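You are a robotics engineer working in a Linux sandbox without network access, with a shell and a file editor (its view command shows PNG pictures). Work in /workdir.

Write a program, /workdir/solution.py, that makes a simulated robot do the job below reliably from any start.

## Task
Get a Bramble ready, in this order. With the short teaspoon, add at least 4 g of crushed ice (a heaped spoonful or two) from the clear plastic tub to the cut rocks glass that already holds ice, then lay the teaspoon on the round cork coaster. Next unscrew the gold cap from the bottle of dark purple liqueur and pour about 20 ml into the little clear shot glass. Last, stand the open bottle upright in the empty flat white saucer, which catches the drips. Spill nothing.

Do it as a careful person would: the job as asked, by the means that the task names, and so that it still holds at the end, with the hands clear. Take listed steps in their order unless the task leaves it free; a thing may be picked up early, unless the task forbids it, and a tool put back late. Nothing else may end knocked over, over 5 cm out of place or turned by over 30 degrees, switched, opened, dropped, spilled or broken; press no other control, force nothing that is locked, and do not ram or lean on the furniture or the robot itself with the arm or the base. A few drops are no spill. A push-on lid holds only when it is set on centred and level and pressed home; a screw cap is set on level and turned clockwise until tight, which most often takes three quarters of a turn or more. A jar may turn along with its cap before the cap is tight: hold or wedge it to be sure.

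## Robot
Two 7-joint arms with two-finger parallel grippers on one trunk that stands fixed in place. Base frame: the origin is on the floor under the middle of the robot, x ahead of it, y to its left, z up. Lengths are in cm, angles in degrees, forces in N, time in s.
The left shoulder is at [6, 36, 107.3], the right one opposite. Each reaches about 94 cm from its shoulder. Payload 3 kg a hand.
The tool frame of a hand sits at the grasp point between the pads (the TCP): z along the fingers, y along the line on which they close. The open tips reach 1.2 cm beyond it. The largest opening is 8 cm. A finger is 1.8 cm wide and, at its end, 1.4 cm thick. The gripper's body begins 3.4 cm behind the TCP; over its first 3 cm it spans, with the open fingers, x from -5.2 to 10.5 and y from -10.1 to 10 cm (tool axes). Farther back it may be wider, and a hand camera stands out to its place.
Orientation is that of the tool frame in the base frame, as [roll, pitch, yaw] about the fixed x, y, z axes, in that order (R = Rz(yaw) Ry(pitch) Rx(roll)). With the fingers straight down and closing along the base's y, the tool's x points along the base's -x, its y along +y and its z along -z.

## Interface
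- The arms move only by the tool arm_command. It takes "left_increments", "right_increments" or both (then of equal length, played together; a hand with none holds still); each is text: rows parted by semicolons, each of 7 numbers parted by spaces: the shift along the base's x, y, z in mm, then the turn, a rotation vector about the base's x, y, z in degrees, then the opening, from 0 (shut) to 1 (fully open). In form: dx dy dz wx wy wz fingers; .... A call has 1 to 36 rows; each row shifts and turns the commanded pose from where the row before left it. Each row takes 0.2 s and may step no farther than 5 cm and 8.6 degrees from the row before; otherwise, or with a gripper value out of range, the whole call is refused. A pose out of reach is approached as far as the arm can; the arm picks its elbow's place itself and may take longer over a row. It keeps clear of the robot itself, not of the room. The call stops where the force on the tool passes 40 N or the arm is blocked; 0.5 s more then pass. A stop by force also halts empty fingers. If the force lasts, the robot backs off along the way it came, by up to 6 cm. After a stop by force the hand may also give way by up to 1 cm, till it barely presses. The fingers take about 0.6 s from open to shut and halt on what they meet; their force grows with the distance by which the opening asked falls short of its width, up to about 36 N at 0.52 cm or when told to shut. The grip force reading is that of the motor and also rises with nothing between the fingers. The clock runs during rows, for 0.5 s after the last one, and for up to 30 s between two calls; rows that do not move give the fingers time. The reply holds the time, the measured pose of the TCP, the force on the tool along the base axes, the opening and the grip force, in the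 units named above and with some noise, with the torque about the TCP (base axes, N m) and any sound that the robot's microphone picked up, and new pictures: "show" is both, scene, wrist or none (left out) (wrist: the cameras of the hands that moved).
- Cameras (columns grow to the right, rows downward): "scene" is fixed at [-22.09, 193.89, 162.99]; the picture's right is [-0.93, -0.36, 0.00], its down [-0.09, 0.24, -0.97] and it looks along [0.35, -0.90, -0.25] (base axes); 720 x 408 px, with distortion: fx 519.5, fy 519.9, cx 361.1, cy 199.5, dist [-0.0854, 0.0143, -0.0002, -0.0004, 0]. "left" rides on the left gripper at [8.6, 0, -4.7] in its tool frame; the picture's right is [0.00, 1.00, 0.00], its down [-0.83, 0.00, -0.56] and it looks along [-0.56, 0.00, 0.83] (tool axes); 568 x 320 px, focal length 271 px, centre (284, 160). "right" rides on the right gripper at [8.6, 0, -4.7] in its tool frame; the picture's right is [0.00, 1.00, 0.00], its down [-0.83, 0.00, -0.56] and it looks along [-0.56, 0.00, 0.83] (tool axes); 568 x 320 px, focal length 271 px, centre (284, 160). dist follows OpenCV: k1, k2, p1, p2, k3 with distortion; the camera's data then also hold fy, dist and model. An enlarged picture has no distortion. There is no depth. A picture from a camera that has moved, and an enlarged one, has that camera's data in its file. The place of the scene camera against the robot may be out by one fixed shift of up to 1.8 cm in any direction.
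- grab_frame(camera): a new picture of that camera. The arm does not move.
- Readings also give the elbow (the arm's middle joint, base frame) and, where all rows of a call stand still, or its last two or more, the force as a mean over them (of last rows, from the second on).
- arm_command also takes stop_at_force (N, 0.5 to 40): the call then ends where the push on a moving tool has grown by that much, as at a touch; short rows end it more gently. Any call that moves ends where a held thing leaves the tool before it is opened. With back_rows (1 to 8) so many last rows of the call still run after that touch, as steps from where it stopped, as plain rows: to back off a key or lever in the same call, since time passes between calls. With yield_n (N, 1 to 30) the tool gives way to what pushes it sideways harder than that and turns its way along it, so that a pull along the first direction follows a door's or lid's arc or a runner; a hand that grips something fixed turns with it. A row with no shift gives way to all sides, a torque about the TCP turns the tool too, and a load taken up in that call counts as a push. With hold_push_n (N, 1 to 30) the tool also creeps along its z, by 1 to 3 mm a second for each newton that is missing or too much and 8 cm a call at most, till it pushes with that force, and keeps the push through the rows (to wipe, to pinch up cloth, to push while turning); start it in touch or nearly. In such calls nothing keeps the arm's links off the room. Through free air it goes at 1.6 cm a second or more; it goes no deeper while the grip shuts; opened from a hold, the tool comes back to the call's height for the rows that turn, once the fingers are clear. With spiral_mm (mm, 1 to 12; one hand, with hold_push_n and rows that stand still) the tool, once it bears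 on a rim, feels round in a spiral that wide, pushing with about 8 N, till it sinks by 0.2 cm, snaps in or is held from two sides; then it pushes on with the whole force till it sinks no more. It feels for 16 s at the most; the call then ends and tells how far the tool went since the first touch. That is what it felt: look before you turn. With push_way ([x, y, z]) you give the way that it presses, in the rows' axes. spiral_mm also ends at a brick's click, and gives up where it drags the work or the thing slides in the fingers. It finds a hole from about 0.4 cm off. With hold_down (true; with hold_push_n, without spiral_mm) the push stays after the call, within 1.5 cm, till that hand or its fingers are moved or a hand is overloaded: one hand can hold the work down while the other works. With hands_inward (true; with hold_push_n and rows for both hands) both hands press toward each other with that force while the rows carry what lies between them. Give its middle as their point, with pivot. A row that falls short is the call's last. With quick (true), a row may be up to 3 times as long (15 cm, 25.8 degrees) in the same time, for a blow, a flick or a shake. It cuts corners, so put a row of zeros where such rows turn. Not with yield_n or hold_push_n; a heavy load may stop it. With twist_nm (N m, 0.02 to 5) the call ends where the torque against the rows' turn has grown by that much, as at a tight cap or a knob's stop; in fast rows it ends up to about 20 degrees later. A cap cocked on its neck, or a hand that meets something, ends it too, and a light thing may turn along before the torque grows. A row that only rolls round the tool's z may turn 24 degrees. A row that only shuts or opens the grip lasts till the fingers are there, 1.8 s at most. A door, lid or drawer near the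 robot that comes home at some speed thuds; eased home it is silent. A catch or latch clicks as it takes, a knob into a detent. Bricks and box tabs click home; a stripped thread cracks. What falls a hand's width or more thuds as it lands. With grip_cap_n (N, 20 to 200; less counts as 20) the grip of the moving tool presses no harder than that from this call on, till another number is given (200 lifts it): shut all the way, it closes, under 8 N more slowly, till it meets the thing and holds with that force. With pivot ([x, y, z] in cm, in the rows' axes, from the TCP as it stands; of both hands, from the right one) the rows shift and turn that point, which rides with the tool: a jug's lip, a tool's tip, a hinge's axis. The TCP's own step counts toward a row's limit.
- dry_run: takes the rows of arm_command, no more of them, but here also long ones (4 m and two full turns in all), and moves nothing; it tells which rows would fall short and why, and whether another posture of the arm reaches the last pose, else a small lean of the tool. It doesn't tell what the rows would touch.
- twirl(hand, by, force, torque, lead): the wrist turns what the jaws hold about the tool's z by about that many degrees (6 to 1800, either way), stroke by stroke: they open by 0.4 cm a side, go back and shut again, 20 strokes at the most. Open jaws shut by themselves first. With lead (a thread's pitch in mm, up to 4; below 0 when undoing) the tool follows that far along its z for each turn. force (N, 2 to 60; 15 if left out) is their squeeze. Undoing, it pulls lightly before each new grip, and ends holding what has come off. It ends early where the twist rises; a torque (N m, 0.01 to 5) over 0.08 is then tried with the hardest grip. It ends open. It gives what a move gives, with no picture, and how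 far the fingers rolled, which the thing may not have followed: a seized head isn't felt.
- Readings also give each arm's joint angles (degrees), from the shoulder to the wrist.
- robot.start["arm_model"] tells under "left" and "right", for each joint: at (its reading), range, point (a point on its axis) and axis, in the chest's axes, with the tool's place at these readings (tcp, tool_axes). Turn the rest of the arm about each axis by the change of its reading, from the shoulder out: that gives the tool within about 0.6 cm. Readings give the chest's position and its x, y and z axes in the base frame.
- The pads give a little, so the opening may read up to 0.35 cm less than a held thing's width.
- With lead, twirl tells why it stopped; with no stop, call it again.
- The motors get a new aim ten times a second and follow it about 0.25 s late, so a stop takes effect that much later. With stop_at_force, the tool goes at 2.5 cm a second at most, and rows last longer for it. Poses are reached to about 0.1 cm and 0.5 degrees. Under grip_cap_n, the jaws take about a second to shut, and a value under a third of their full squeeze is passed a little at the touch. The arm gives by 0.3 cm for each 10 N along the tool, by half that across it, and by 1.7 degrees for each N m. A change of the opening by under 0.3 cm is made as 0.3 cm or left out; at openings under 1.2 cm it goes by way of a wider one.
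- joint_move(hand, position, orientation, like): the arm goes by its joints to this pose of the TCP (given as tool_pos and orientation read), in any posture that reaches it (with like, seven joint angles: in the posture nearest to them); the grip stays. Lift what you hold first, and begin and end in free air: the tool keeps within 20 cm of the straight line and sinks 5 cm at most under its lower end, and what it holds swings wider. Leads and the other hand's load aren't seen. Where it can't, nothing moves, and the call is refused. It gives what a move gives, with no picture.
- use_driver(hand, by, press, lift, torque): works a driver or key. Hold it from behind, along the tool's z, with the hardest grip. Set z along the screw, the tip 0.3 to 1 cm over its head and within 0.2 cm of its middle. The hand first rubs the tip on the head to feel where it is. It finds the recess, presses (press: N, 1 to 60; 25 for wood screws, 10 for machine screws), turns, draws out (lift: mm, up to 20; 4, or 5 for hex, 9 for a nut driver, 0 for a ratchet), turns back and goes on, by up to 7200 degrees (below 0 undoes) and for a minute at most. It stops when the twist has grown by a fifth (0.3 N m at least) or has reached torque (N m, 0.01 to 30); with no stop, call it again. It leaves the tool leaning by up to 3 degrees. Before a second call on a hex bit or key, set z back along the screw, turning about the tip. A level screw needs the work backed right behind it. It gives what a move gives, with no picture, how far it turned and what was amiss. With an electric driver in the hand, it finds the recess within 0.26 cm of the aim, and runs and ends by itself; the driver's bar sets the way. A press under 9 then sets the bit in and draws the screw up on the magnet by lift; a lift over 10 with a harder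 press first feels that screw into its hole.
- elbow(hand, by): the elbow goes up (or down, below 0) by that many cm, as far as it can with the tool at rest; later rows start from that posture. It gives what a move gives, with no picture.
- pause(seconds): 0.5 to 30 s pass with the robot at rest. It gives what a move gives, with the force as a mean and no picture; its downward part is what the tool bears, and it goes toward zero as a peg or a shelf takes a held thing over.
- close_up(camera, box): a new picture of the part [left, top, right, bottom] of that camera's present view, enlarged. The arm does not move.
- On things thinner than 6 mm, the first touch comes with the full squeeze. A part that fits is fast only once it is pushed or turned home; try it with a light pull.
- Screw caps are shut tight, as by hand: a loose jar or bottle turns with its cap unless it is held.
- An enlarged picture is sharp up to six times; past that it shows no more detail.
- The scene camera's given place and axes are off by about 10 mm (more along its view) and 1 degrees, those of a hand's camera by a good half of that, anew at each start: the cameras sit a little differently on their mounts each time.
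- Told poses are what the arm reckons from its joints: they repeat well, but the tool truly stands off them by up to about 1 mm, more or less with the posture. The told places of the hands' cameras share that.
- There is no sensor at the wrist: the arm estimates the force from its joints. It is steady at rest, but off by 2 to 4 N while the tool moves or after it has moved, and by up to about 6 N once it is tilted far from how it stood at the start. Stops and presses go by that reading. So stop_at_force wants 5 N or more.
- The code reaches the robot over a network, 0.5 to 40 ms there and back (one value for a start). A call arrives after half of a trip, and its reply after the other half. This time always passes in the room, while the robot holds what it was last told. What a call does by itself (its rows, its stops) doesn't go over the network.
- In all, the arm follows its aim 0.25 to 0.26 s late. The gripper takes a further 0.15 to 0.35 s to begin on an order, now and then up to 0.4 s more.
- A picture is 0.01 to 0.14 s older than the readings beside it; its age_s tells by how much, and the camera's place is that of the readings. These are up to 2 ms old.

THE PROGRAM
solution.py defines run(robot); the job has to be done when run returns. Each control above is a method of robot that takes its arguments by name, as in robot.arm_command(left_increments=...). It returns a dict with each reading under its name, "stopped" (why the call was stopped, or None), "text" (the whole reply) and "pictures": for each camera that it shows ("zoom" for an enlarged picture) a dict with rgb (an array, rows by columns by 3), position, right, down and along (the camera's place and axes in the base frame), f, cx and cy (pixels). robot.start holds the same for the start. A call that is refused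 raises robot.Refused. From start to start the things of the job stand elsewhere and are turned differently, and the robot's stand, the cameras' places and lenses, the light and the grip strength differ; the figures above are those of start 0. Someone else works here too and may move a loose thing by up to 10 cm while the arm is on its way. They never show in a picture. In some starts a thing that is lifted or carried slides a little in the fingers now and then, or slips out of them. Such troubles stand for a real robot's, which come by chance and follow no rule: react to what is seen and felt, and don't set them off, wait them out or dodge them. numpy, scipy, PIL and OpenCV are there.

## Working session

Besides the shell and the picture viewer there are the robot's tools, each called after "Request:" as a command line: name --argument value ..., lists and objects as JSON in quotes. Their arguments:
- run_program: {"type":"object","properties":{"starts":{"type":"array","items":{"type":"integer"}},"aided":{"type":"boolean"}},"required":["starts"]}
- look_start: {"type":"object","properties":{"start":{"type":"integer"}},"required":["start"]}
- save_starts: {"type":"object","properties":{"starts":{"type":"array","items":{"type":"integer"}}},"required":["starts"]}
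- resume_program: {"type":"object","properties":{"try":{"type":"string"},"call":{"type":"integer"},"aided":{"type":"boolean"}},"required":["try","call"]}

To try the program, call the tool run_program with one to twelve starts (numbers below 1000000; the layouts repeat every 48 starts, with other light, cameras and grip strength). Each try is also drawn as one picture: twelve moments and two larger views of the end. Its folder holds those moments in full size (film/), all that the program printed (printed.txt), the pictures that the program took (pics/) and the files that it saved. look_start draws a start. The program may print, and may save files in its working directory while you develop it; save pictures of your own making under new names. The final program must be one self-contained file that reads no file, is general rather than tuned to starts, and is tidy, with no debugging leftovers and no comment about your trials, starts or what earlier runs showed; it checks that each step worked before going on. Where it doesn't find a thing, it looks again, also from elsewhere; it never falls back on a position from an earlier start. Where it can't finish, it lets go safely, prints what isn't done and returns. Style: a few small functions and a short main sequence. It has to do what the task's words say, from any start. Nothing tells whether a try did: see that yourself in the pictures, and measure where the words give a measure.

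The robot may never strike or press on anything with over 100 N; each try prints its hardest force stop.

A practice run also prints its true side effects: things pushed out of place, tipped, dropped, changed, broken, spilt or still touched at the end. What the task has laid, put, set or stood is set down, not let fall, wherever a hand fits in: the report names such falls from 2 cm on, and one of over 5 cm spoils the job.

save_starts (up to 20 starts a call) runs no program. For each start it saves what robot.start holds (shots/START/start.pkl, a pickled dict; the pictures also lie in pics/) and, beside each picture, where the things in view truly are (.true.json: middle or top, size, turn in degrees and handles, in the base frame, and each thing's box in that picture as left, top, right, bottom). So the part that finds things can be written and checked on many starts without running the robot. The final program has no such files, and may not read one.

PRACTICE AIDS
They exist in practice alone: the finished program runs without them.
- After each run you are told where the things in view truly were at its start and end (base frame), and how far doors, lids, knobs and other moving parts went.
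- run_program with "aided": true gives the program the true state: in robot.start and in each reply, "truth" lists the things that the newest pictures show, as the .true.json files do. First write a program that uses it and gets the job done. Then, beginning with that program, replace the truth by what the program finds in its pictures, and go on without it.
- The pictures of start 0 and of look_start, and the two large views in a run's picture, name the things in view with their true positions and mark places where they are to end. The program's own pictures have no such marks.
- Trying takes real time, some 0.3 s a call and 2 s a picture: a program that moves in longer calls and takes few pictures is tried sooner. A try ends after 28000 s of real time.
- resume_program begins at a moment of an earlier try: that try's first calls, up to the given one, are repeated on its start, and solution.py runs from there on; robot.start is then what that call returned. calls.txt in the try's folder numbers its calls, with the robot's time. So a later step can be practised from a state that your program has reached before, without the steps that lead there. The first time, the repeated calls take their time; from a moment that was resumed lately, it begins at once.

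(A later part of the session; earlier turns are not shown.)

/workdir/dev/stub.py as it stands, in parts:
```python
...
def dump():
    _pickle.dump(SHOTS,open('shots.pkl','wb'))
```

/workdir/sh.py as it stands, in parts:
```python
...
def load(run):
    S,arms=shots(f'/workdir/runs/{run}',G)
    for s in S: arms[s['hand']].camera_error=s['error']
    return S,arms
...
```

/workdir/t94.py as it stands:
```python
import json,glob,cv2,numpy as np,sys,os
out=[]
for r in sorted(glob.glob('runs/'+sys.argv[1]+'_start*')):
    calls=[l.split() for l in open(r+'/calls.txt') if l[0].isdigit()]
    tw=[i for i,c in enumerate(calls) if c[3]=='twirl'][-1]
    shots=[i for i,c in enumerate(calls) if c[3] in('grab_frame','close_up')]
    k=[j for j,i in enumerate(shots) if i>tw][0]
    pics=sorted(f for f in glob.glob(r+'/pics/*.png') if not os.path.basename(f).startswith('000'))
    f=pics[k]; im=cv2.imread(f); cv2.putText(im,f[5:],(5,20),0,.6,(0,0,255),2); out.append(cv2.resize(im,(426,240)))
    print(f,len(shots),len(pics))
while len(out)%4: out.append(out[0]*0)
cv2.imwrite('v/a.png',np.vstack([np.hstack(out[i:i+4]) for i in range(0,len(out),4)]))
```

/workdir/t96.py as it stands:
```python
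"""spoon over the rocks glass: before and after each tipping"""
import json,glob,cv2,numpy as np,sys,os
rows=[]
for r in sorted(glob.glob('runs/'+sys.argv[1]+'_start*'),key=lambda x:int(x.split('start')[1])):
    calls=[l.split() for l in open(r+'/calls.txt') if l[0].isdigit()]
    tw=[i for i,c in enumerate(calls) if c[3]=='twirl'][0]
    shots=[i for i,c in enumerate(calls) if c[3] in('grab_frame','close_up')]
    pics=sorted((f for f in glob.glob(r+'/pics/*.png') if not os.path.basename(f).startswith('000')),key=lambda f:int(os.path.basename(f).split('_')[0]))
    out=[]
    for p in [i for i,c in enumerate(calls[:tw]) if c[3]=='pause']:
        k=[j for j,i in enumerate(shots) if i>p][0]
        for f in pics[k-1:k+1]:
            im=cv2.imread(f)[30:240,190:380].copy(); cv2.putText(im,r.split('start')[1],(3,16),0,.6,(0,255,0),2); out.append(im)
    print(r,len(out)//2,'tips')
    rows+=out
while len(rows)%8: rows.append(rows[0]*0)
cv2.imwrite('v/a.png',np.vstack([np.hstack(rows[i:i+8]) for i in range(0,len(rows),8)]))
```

Request:
run_program --starts '[133,148,151,152,154,156,166,174,179,181,188,190]'

```text
start 133: the program ran to its end; ended at 468 s after 338 calls; force stops 0; side effects: none; picture: runs/065_start133/film.png
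truly, at the start (base frame, cm): teaspoon middle [61.7, 21.7, 90.7], turned -155.0 degrees; ice tub middle [77.0, 25.0, 94.3], turned 90.0 degrees; cut rocks glass middle [76.3, 8.4, 94.8], turned 58.0 degrees; spare coaster middle [69.7, 43.4, 90.3], turned 122.0 degrees; blackberry liqueur bottle middle [72.9, -13.0, 101.1], turned -130.0 degrees; shot glass middle [63.3, 1.9, 93.0], turned -147.0 degrees; lemon slice dish middle [73.4, -31.3, 90.9], turned -74.0 degrees; lid middle [72.9, -13.0, 111.6], turned -130.0 degrees
truly, at the end (base frame, cm): teaspoon middle [69.8, 44.2, 91.2], turned -100.0 degrees; ice tub middle [77.0, 25.0, 94.3], turned 90.0 degrees; cut rocks glass middle [76.3, 8.4, 94.8], turned 58.0 degrees; spare coaster middle [69.7, 43.3, 90.3], turned 122.0 degrees; blackberry liqueur bottle middle [73.1, -30.9, 101.6], turned -145.0 degrees; shot glass middle [63.3, 1.9, 93.0], turned -147.0 degrees; lemon slice dish middle [73.4, -31.3, 90.9], turned -74.0 degrees
truly, parts that move: top bar drawer unit drawer slides from 0 (shut) to 475 (open) mm: 0 at the start, 0 to 0 on the way, 0 at the end
Done: the ice is in, and 20 ml are poured.

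start 148: the program ran to its end; ended at 487 s after 379 calls; force stops 0; side effects: none; picture: runs/065_start148/film.png
truly, at the start (base frame, cm): teaspoon middle [58.5, 17.9, 90.7], turned -95.0 degrees; ice tub middle [72.0, 25.0, 94.3], turned 90.0 degrees; cut rocks glass middle [67.4, 2.0, 94.8], turned 37.0 degrees; spare coaster middle [57.5, 39.7, 90.3], turned 163.0 degrees; blackberry liqueur bottle middle [73.2, -19.6, 101.1], turned 167.0 degrees; shot glass middle [60.5, -12.5, 93.0], turned -45.0 degrees; lemon slice dish middle [54.4, -40.3, 90.9], turned 92.0 degrees; lid middle [73.2, -19.6, 111.6], turned 167.0 degrees
truly, at the end (base frame, cm): teaspoon middle [57.7, 40.4, 91.2], turned -100.0 degrees; ice tub middle [72.1, 25.3, 94.3], turned 90.0 degrees; cut rocks glass middle [67.4, 2.0, 94.8], turned 37.0 degrees; spare coaster middle [57.6, 39.7, 90.3], turned 163.0 degrees; blackberry liqueur bottle middle [54.5, -40.1, 101.6], turned 150.0 degrees; shot glass middle [60.5, -12.5, 93.0], turned -45.0 degrees; lemon slice dish middle [54.4, -40.3, 90.9], turned 92.0 degrees; lemon half middle [58.0, -75.0, 94.0], turned 140.0 degrees
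Setback: the fingers missed the teaspoon.
Done: the ice is in, and 18 ml are poured.

start 151: the program ran to its end; ended at 524 s after 415 calls; force stops 0; side effects: none; picture: runs/065_start151/film.png
truly, at the start (base frame, cm): teaspoon middle [55.2, 21.4, 90.7], turned -140.0 degrees; ice tub middle [72.0, 30.0, 94.3], turned 90.0 degrees; cut rocks glass middle [71.4, 4.9, 94.8], turned -22.0 degrees; spare coaster middle [56.9, 36.1, 90.3], turned 85.0 degrees; blackberry liqueur bottle middle [65.0, -34.9, 101.1], turned 64.0 degrees; shot glass middle [57.4, -1.2, 93.0], turned 88.0 degrees; lemon slice dish middle [63.5, -18.7, 90.9], turned 123.0 degrees; lid middle [65.0, -34.9, 111.6], turned 64.0 degrees
truly, at the end (base frame, cm): teaspoon middle [56.8, 37.1, 91.2], turned -80.0 degrees; ice tub middle [72.0, 30.0, 94.3], turned 90.0 degrees; cut rocks glass middle [71.4, 4.9, 94.8], turned -22.0 degrees; spare coaster middle [57.0, 36.1, 90.3], turned 84.0 degrees; blackberry liqueur bottle middle [63.6, -18.8, 101.6], turned 115.0 degrees; shot glass middle [57.4, -1.2, 93.0], turned 88.0 degrees; lemon slice dish middle [63.5, -18.7, 90.9], turned 123.0 degrees; lemon half middle [58.0, -70.0, 94.0], turned 140.0 degrees
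truly, parts that move: top bar drawer unit drawer slides from 0 (shut) to 475 (open) mm: 0 at the start, 0 to 0 on the way, 0 at the end
Setback: the left arm did not get there: stopped in row 7 (left hand): the held thing left the tool; the commanded pose is now the measured one.
Done: the ice is in, and 19 ml are poured.

start 152: the program ran to its end; ended at 483 s after 354 calls; force stops 0; side effects: none; picture: runs/065_start152/film.png
truly, at the start (base frame, cm): teaspoon middle [46.9, -29.2, 90.7], turned -168.0 degrees; ice tub middle [65.1, -36.8, 94.3], turned 45.0 degrees; cut rocks glass middle [47.7, -46.3, 94.8], turned 54.0 degrees; spare coaster middle [63.1, -14.2, 90.3], turned -33.0 degrees; blackberry liqueur bottle middle [25.2, -52.3, 101.1], turned -161.0 degrees; shot glass middle [37.2, -44.1, 93.0], turned -124.0 degrees; lemon slice dish middle [9.1, -83.3, 90.9], turned -159.0 degrees; lid middle [25.2, -52.3, 111.6], turned -161.0 degrees; spirit measure middle [43.8, -75.7, 95.4], turned 45.0 degrees
truly, at the end (base frame, cm): teaspoon middle [63.5, -13.7, 91.2], turned -120.0 degrees; ice tub middle [65.1, -36.8, 94.3], turned 45.0 degrees; cut rocks glass middle [47.7, -46.3, 94.8], turned 54.0 degrees; spare coaster middle [63.1, -14.2, 90.3], turned -33.0 degrees; blackberry liqueur bottle middle [9.0, -83.6, 101.6], turned 78.0 degrees; shot glass middle [37.2, -44.1, 93.0], turned -124.0 degrees; lemon slice dish middle [9.1, -83.3, 90.9], turned -159.0 degrees; spirit measure middle [43.8, -75.7, 95.4], turned 45.0 degrees; steel shaker middle [40.3, -86.3, 99.8], turned 45.0 degrees
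truly, parts that move: top bar drawer unit drawer slides from 0 (shut) to 475 (open) mm: 0 at the start, 0 to 0 on the way, 0 at the end
Setback: the left arm has no clear way.
Done: the ice is in, and 21 ml are poured.

start 154: the program ran to its end; ended at 519 s after 411 calls; force stops 0; side effects: none; picture: runs/065_start154/film.png
truly, at the start (base frame, cm): teaspoon middle [59.3, 21.4, 90.7], turned -121.0 degrees; ice tub middle [77.0, 25.0, 94.3], turned 90.0 degrees; cut rocks glass middle [75.9, 6.5, 94.8], turned -127.0 degrees; spare coaster middle [61.7, 39.7, 90.3], turned -66.0 degrees; blackberry liqueur bottle middle [78.9, -35.7, 101.1], turned -19.0 degrees; shot glass middle [70.3, -11.4, 93.0], turned -82.0 degrees; lemon slice dish middle [60.3, -46.3, 90.9], turned 109.0 degrees; lid middle [78.9, -35.7, 111.6], turned -19.0 degrees
truly, at the end (base frame, cm): teaspoon middle [61.6, 40.7, 91.2], turned -80.0 degrees; ice tub middle [77.0, 25.0, 94.3], turned 90.0 degrees; cut rocks glass middle [75.9, 6.5, 94.8], turned -127.0 degrees; spare coaster middle [61.7, 39.7, 90.3], turned -66.0 degrees; blackberry liqueur bottle middle [60.1, -46.2, 101.6], turned -23.0 degrees; shot glass middle [70.3, -11.4, 93.0], turned -82.0 degrees; lemon slice dish middle [60.3, -46.3, 90.9], turned 109.0 degrees
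truly, parts that move: right glass cupboard door turns from 0 (shut) to 108 (open) degrees: 0 at the start, 0 to 0 on the way, 0 at the end; top bar drawer unit drawer slides from 0 (shut) to 475 (open) mm: 0 at the start, 0 to 0 on the way, 0 at the end
Setback: the left arm did not get there: stopped in row 7 (left hand): the held thing left the tool; the commanded pose is now the measured one.
Done: the ice is in, and 19 ml are poured.

start 156: the program ran to its end; ended at 466 s after 354 calls; force stops 0; side effects: none; picture: runs/065_start156/film.png
truly, at the start (base frame, cm): teaspoon middle [59.4, 31.9, 90.7], turned 123.0 degrees; ice tub middle [75.0, 29.9, 94.3], turned -91.0 degrees; cut rocks glass middle [73.6, 12.6, 94.8], turned 88.0 degrees; spare coaster middle [63.3, 49.9, 90.3], turned -19.0 degrees; blackberry liqueur bottle middle [79.4, -18.3, 101.1], turned 15.0 degrees; shot glass middle [64.4, 2.5, 93.0], turned 134.0 degrees; lemon slice dish middle [65.2, -40.6, 90.9], turned -1.0 degrees; lid middle [79.4, -18.3, 111.6], turned 15.0 degrees; steel shaker middle [94.5, -22.5, 99.8], turned 90.0 degrees; bar spoon middle [86.6, -29.5, 91.4], turned 91.0 degrees; spirit measure middle [89.5, -12.5, 95.4], turned 90.0 degrees
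truly, at the end (base frame, cm): teaspoon middle [63.6, 50.4, 91.2], turned -120.0 degrees; ice tub middle [75.0, 29.9, 94.3], turned -91.0 degrees; cut rocks glass middle [73.6, 12.6, 94.8], turned 88.0 degrees; spare coaster middle [63.3, 49.9, 90.3], turned -19.0 degrees; blackberry liqueur bottle middle [65.5, -40.4, 101.6], turned -20.0 degrees; shot glass middle [64.4, 2.5, 93.0], turned 134.0 degrees; lemon slice dish middle [65.2, -40.6, 90.9], turned -1.0 degrees
Done: the ice is in, and 20 ml are poured.

start 166: the program ran to its end; ended at 538 s after 402 calls; force stops 0; side effects: none; picture: runs/065_start166/film.png
truly, at the start (base frame, cm): teaspoon middle [53.8, 21.5, 90.7], turned -104.0 degrees; ice tub middle [72.0, 25.0, 94.3], turned 90.0 degrees; cut rocks glass middle [65.7, 7.8, 94.8], turned -86.0 degrees; spare coaster middle [57.2, 43.0, 90.3], turned 106.0 degrees; blackberry liqueur bottle middle [67.7, -14.1, 101.1], turned 112.0 degrees; shot glass middle [60.0, -1.5, 93.0], turned -15.0 degrees; lemon slice dish middle [56.0, -47.8, 90.9], turned 130.0 degrees; lid middle [67.7, -14.1, 111.6], turned 112.0 degrees
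truly, at the end (base frame, cm): teaspoon middle [57.5, 43.6, 91.2], turned -102.0 degrees; ice tub middle [72.0, 25.0, 94.3], turned 90.0 degrees; cut rocks glass middle [65.7, 7.8, 94.8], turned -86.0 degrees; spare coaster middle [57.5, 42.9, 90.3], turned 106.0 degrees; blackberry liqueur bottle middle [55.8, -48.1, 101.6], turned 62.0 degrees; shot glass middle [60.0, -1.5, 93.0], turned -15.0 degrees; lemon slice dish middle [56.0, -47.8, 90.9], turned 130.0 degrees; lemon half middle [58.0, -75.0, 94.0], turned 140.0 degrees
truly, parts that move: top bar drawer unit drawer slides from 0 (shut) to 475 (open) mm: 0 at the start, 0 to 0 on the way, 0 at the end; second bar drawer unit drawer slides from 0 (shut) to 475 (open) mm: 0 at the start, 0 to 0 on the way, 0 at the end
Setback: the teaspoon has been moved.
Done: the ice is in, and 20 ml are poured.

start 174: the program ran to its end; ended at 397 s after 308 calls; force stops 0; side effects: none; picture: runs/065_start174/film.png
truly, at the start (base frame, cm): teaspoon middle [55.2, 20.6, 90.7], turned 23.0 degrees; ice tub middle [72.0, 25.0, 94.3], turned 90.0 degrees; cut rocks glass middle [62.5, 4.8, 94.8], turned -118.0 degrees; spare coaster middle [56.5, 33.7, 90.3], turned 89.0 degrees; blackberry liqueur bottle middle [71.6, -17.5, 101.1], turned 7.0 degrees; shot glass middle [60.0, -5.0, 93.0], turned 90.0 degrees; lemon slice dish middle [58.7, -31.9, 90.9], turned -160.0 degrees; lid middle [71.6, -17.5, 111.6], turned 7.0 degrees
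truly, at the end (base frame, cm): teaspoon middle [56.6, 34.3, 91.2], turned -100.0 degrees; ice tub middle [72.0, 25.0, 94.3], turned 90.0 degrees; cut rocks glass middle [62.5, 4.8, 94.8], turned -118.0 degrees; spare coaster middle [56.5, 33.7, 90.3], turned 89.0 degrees; blackberry liqueur bottle middle [58.5, -31.7, 101.6], turned -8.0 degrees; shot glass middle [60.0, -5.0, 93.0], turned 90.0 degrees; lemon slice dish middle [58.7, -31.9, 90.9], turned -160.0 degrees; lemon half middle [58.0, -75.0, 94.0], turned 140.0 degrees
truly, parts that move: right glass cupboard door turns from 0 (shut) to 108 (open) degrees: 0 at the start, 0 to 0 on the way, 0 at the end; top bar drawer unit drawer slides from 0 (shut) to 475 (open) mm: 0 at the start, 0 to 0 on the way, 0 at the end
Done: the ice is in, and 19 ml are poured.

start 179: the program ran to its end; ended at 448 s after 341 calls; force stops 0; side effects: none; picture: runs/065_start179/film.png
truly, at the start (base frame, cm): teaspoon middle [56.3, 19.0, 90.7], turned -140.0 degrees; ice tub middle [72.0, 25.0, 94.3], turned 90.0 degrees; cut rocks glass middle [71.8, -0.7, 94.8], turned 54.0 degrees; spare coaster middle [56.5, 40.0, 90.3], turned 80.0 degrees; blackberry liqueur bottle middle [74.0, -35.6, 101.1], turned -44.0 degrees; shot glass middle [58.1, -3.2, 93.0], turned -65.0 degrees; lemon slice dish middle [59.0, -38.5, 90.9], turned 84.0 degrees; lid middle [74.0, -35.6, 111.6], turned -44.0 degrees
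truly, at the end (base frame, cm): teaspoon middle [56.3, 40.7, 91.2], turned -79.0 degrees; ice tub middle [72.0, 25.0, 94.3], turned 90.0 degrees; cut rocks glass middle [71.8, -0.7, 94.8], turned 54.0 degrees; spare coaster middle [56.5, 40.0, 90.3], turned 80.0 degrees; blackberry liqueur bottle middle [59.0, -38.8, 101.6], turned -49.0 degrees; shot glass middle [58.1, -3.2, 93.0], turned -65.0 degrees; lemon slice dish middle [59.0, -38.5, 90.9], turned 84.0 degrees; lemon half middle [58.0, -75.0, 94.0], turned 140.0 degrees
Done: the ice is in, and 19 ml are poured.

start 181: the program ran to its end; ended at 480 s after 363 calls; force stops 0; side effects: none; picture: runs/065_start181/film.png
truly, at the start (base frame, cm): teaspoon middle [61.7, 21.7, 90.7], turned -155.0 degrees; ice tub middle [77.0, 25.0, 94.3], turned 90.0 degrees; cut rocks glass middle [76.3, 8.4, 94.8], turned 58.0 degrees; spare coaster middle [69.7, 43.4, 90.3], turned 122.0 degrees; blackberry liqueur bottle middle [72.9, -13.0, 101.1], turned -130.0 degrees; shot glass middle [63.3, 1.9, 93.0], turned -147.0 degrees; lemon slice dish middle [73.4, -31.3, 90.9], turned -74.0 degrees; lid middle [72.9, -13.0, 111.6], turned -130.0 degrees; steel shaker middle [94.5, -27.5, 99.8], turned 90.0 degrees; spirit measure middle [89.5, -17.5, 95.4], turned 90.0 degrees; bar spoon middle [86.6, -34.5, 91.4], turned 91.0 degrees
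truly, at the end (base frame, cm): teaspoon middle [69.5, 44.5, 91.2], turned -80.0 degrees; ice tub middle [77.0, 25.0, 94.3], turned 90.0 degrees; cut rocks glass middle [76.3, 8.4, 94.8], turned 58.0 degrees; spare coaster middle [69.7, 43.4, 90.3], turned 122.0 degrees; blackberry liqueur bottle middle [73.6, -30.9, 101.6], turned -160.0 degrees; shot glass middle [63.3, 1.9, 93.0], turned -147.0 degrees; lemon slice dish middle [73.4, -31.3, 90.9], turned -74.0 degrees
Done: the ice is in, and 21 ml are poured.

start 188: the program ran to its end; ended at 380 s after 308 calls; force stops 0; side effects: none; picture: runs/065_start188/film.png
truly, at the start (base frame, cm): teaspoon middle [55.1, 20.8, 90.7], turned 76.0 degrees; ice tub middle [72.0, 25.0, 94.3], turned 90.0 degrees; cut rocks glass middle [70.0, 2.7, 94.8], turned -144.0 degrees; spare coaster middle [57.6, 40.3, 90.3], turned -30.0 degrees; blackberry liqueur bottle middle [53.1, -15.6, 101.1], turned -11.0 degrees; shot glass middle [61.8, -9.7, 93.0], turned 26.0 degrees; lemon slice dish middle [64.0, -38.1, 90.9], turned -112.0 degrees; lid middle [53.1, -15.6, 111.6], turned -11.0 degrees
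truly, at the end (base frame, cm): teaspoon middle [57.8, 41.4, 91.2], turned -100.0 degrees; ice tub middle [72.0, 25.0, 94.3], turned 90.0 degrees; cut rocks glass middle [70.0, 2.7, 94.8], turned -144.0 degrees; spare coaster middle [57.6, 40.3, 90.3], turned -30.0 degrees; blackberry liqueur bottle middle [63.5, -37.5, 101.6], turned -60.0 degrees; shot glass middle [61.8, -9.7, 93.0], turned 26.0 degrees; lemon slice dish middle [64.0, -38.1, 90.9], turned -112.0 degrees; lemon half middle [58.0, -75.0, 94.0], turned 140.0 degrees
Done: the ice is in, and 18 ml are poured.

start 190: the program ran to its end; ended at 393 s after 317 calls; force stops 0; side effects: none; picture: runs/065_start190/film.png
truly, at the start (base frame, cm): teaspoon middle [54.0, 19.4, 90.7], turned -91.0 degrees; ice tub middle [72.0, 25.0, 94.3], turned 90.0 degrees; cut rocks glass middle [71.0, -0.2, 94.8], turned 160.0 degrees; spare coaster middle [58.0, 41.7, 90.3], turned -15.0 degrees; blackberry liqueur bottle middle [70.2, -12.9, 101.1], turned 155.0 degrees; shot glass middle [60.5, -10.7, 93.0], turned 70.0 degrees; lemon slice dish middle [62.2, -44.4, 90.9], turned 126.0 degrees; lid middle [70.2, -12.9, 111.6], turned 155.0 degrees
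truly, at the end (base frame, cm): teaspoon middle [58.1, 42.3, 91.2], turned -100.0 degrees; ice tub middle [72.0, 25.0, 94.3], turned 90.0 degrees; cut rocks glass middle [71.0, -0.2, 94.8], turned 160.0 degrees; spare coaster middle [58.0, 41.6, 90.3], turned -15.0 degrees; blackberry liqueur bottle middle [62.2, -44.3, 101.6], turned 90.0 degrees; shot glass middle [60.5, -10.7, 93.0], turned 70.0 degrees; lemon slice dish middle [62.2, -44.4, 90.9], turned 126.0 degrees; lemon half middle [58.0, -75.0, 94.0], turned 140.0 degrees
truly, parts that move: cat's switch slides from 0 (shut) to 8 (open) mm: 0 at the start, 0 to 0 on the way, 0 at the end
Done: the ice is in, and 22 ml are poured.
```

```bash
cd /workdir; python3 - <<'E'
import json
g=json.load(open('v/glass.json')); g['44']=[61.8,-9.7,93]; g['46']=[60.5,-10.7,93]; json.dump(g,open('v/glass.json','w')); print(g.keys())
E
python3 level.py 065; cp v/a.png v/l.png; python3 t96.py 065 | awk '{printf "%s ", $2}'; cp v/a.png v/s.png; python3 t94.py 065 > /dev/null; cp v/a.png v/c.png; for s in 151 154; do echo; ls runs/065_start$s/pics | grep png | sort -n | sed 's/.png//' | tr '\n' ' ' | cut -c1-620; done
```

```text
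dict_keys(['44', '45', '46', '47'])
133 dz -0.09 fit 0.78 [ 4.   8.  11.4 13.4 15.4 16.7 18.4 19.7 20.1] ['20']
148 dz 0.02 fit 0.78 [ 1.6  4.7  9.1 11.8 13.8 15.8 17.1 18.4 18.8] ['18']
151 dz 0.51 fit 0.59 [ 6.9  8.3  9.5 12.2 13.4 15.4 16.7 17.9 18.4] ['19']
152 dz -0.40 fit 0.74 [ 6.9  9.5 11.4 12.2 13.8 15.  15.8 18.4 21. ] ['21']
154 dz -0.33 fit 0.80 [ 1.6  2.3  6.1 10.6 12.2 14.6 16.7 17.9 18.8] ['19']
156 dz -0.13 fit 0.72 [12.2 13.8 15.  16.7 18.4 18.4 18.8 21.  21.9] ['20']
166 dz -0.60 fit 0.76 [ 0.3  0.6  5.8 10.2 12.2 15.  17.1 18.4 19.2] ['20']
174 dz 0.00 fit 0.61 [ 0.   4.4  8.7 11.8 13.8 15.8 17.5 17.9 18.4] ['19']
179 dz -0.20 fit 0.84 [ 4.   5.8  7.2  9.5 12.6 15.4 17.1 19.7 20.6] ['19']
181 dz -0.53 fit 0.80 [ 7.2  9.8 11.  13.8 16.3 16.7 17.9 19.7 21.4] ['21']
188 dz -0.40 fit 0.81 [ 3.3  5.8 10.6 13.  15.  17.5 18.8 19.2 19.7] ['18']
190 dz -0.13 fit 0.68 [10.6 12.2 13.8 15.  15.4 16.3 18.4 21.  22.3] ['22']
2 2 2 2 2 2 2 2 2 2 2 2 
000_left 000_right 000_scene 001_left 002_right 007_left 011_left 016_left 024_right 028_right 033_right 041_left 051_left 052_zoom 055_zoom 063_left 065_left 073_left 092_left 110_left 111_zoom 113_zoom 121_left 124_left 132_left 142_left 149_left 151_left 158_left 181_left 183_left 190_left 196_left 203_left 205_left 212_left 213_left 218_left 221_left 227_left 229_left 236_left 237_left 242_left 245_left 251_left 253_left 260_left 261_left 275_right 277_right 279_right 292_left 294_left 316_left 325_left 337_left 338_zoom 347_zoom 349_zoom 350_zoom 352_zoom 354_zoom 356_zoom 358_zoom 360_zoom 362_zoom 365_zoom

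000_left 000_right 000_scene 001_left 002_right 007_left 011_left 016_left 024_right 028_right 033_right 041_left 051_left 052_zoom 055_zoom 063_left 066_left 074_left 099_left 101_left 108_left 126_left 143_left 144_zoom 146_zoom 154_left 156_left 163_left 169_left 176_left 178_left 185_left 186_left 191_left 194_left 201_left 203_left 210_left 211_left 216_left 219_left 225_left 227_left 234_left 235_left 249_right 251_right 253_right 266_left 269_left 289_left 298_left 311_left 312_zoom 322_zoom 324_zoom 325_zoom 327_zoom 329_zoom 331_zoom 333_zoom 335_zoom 337_zoom 339_zoom 341_zoom 343_zoom 345_zoom 347_zoom
```

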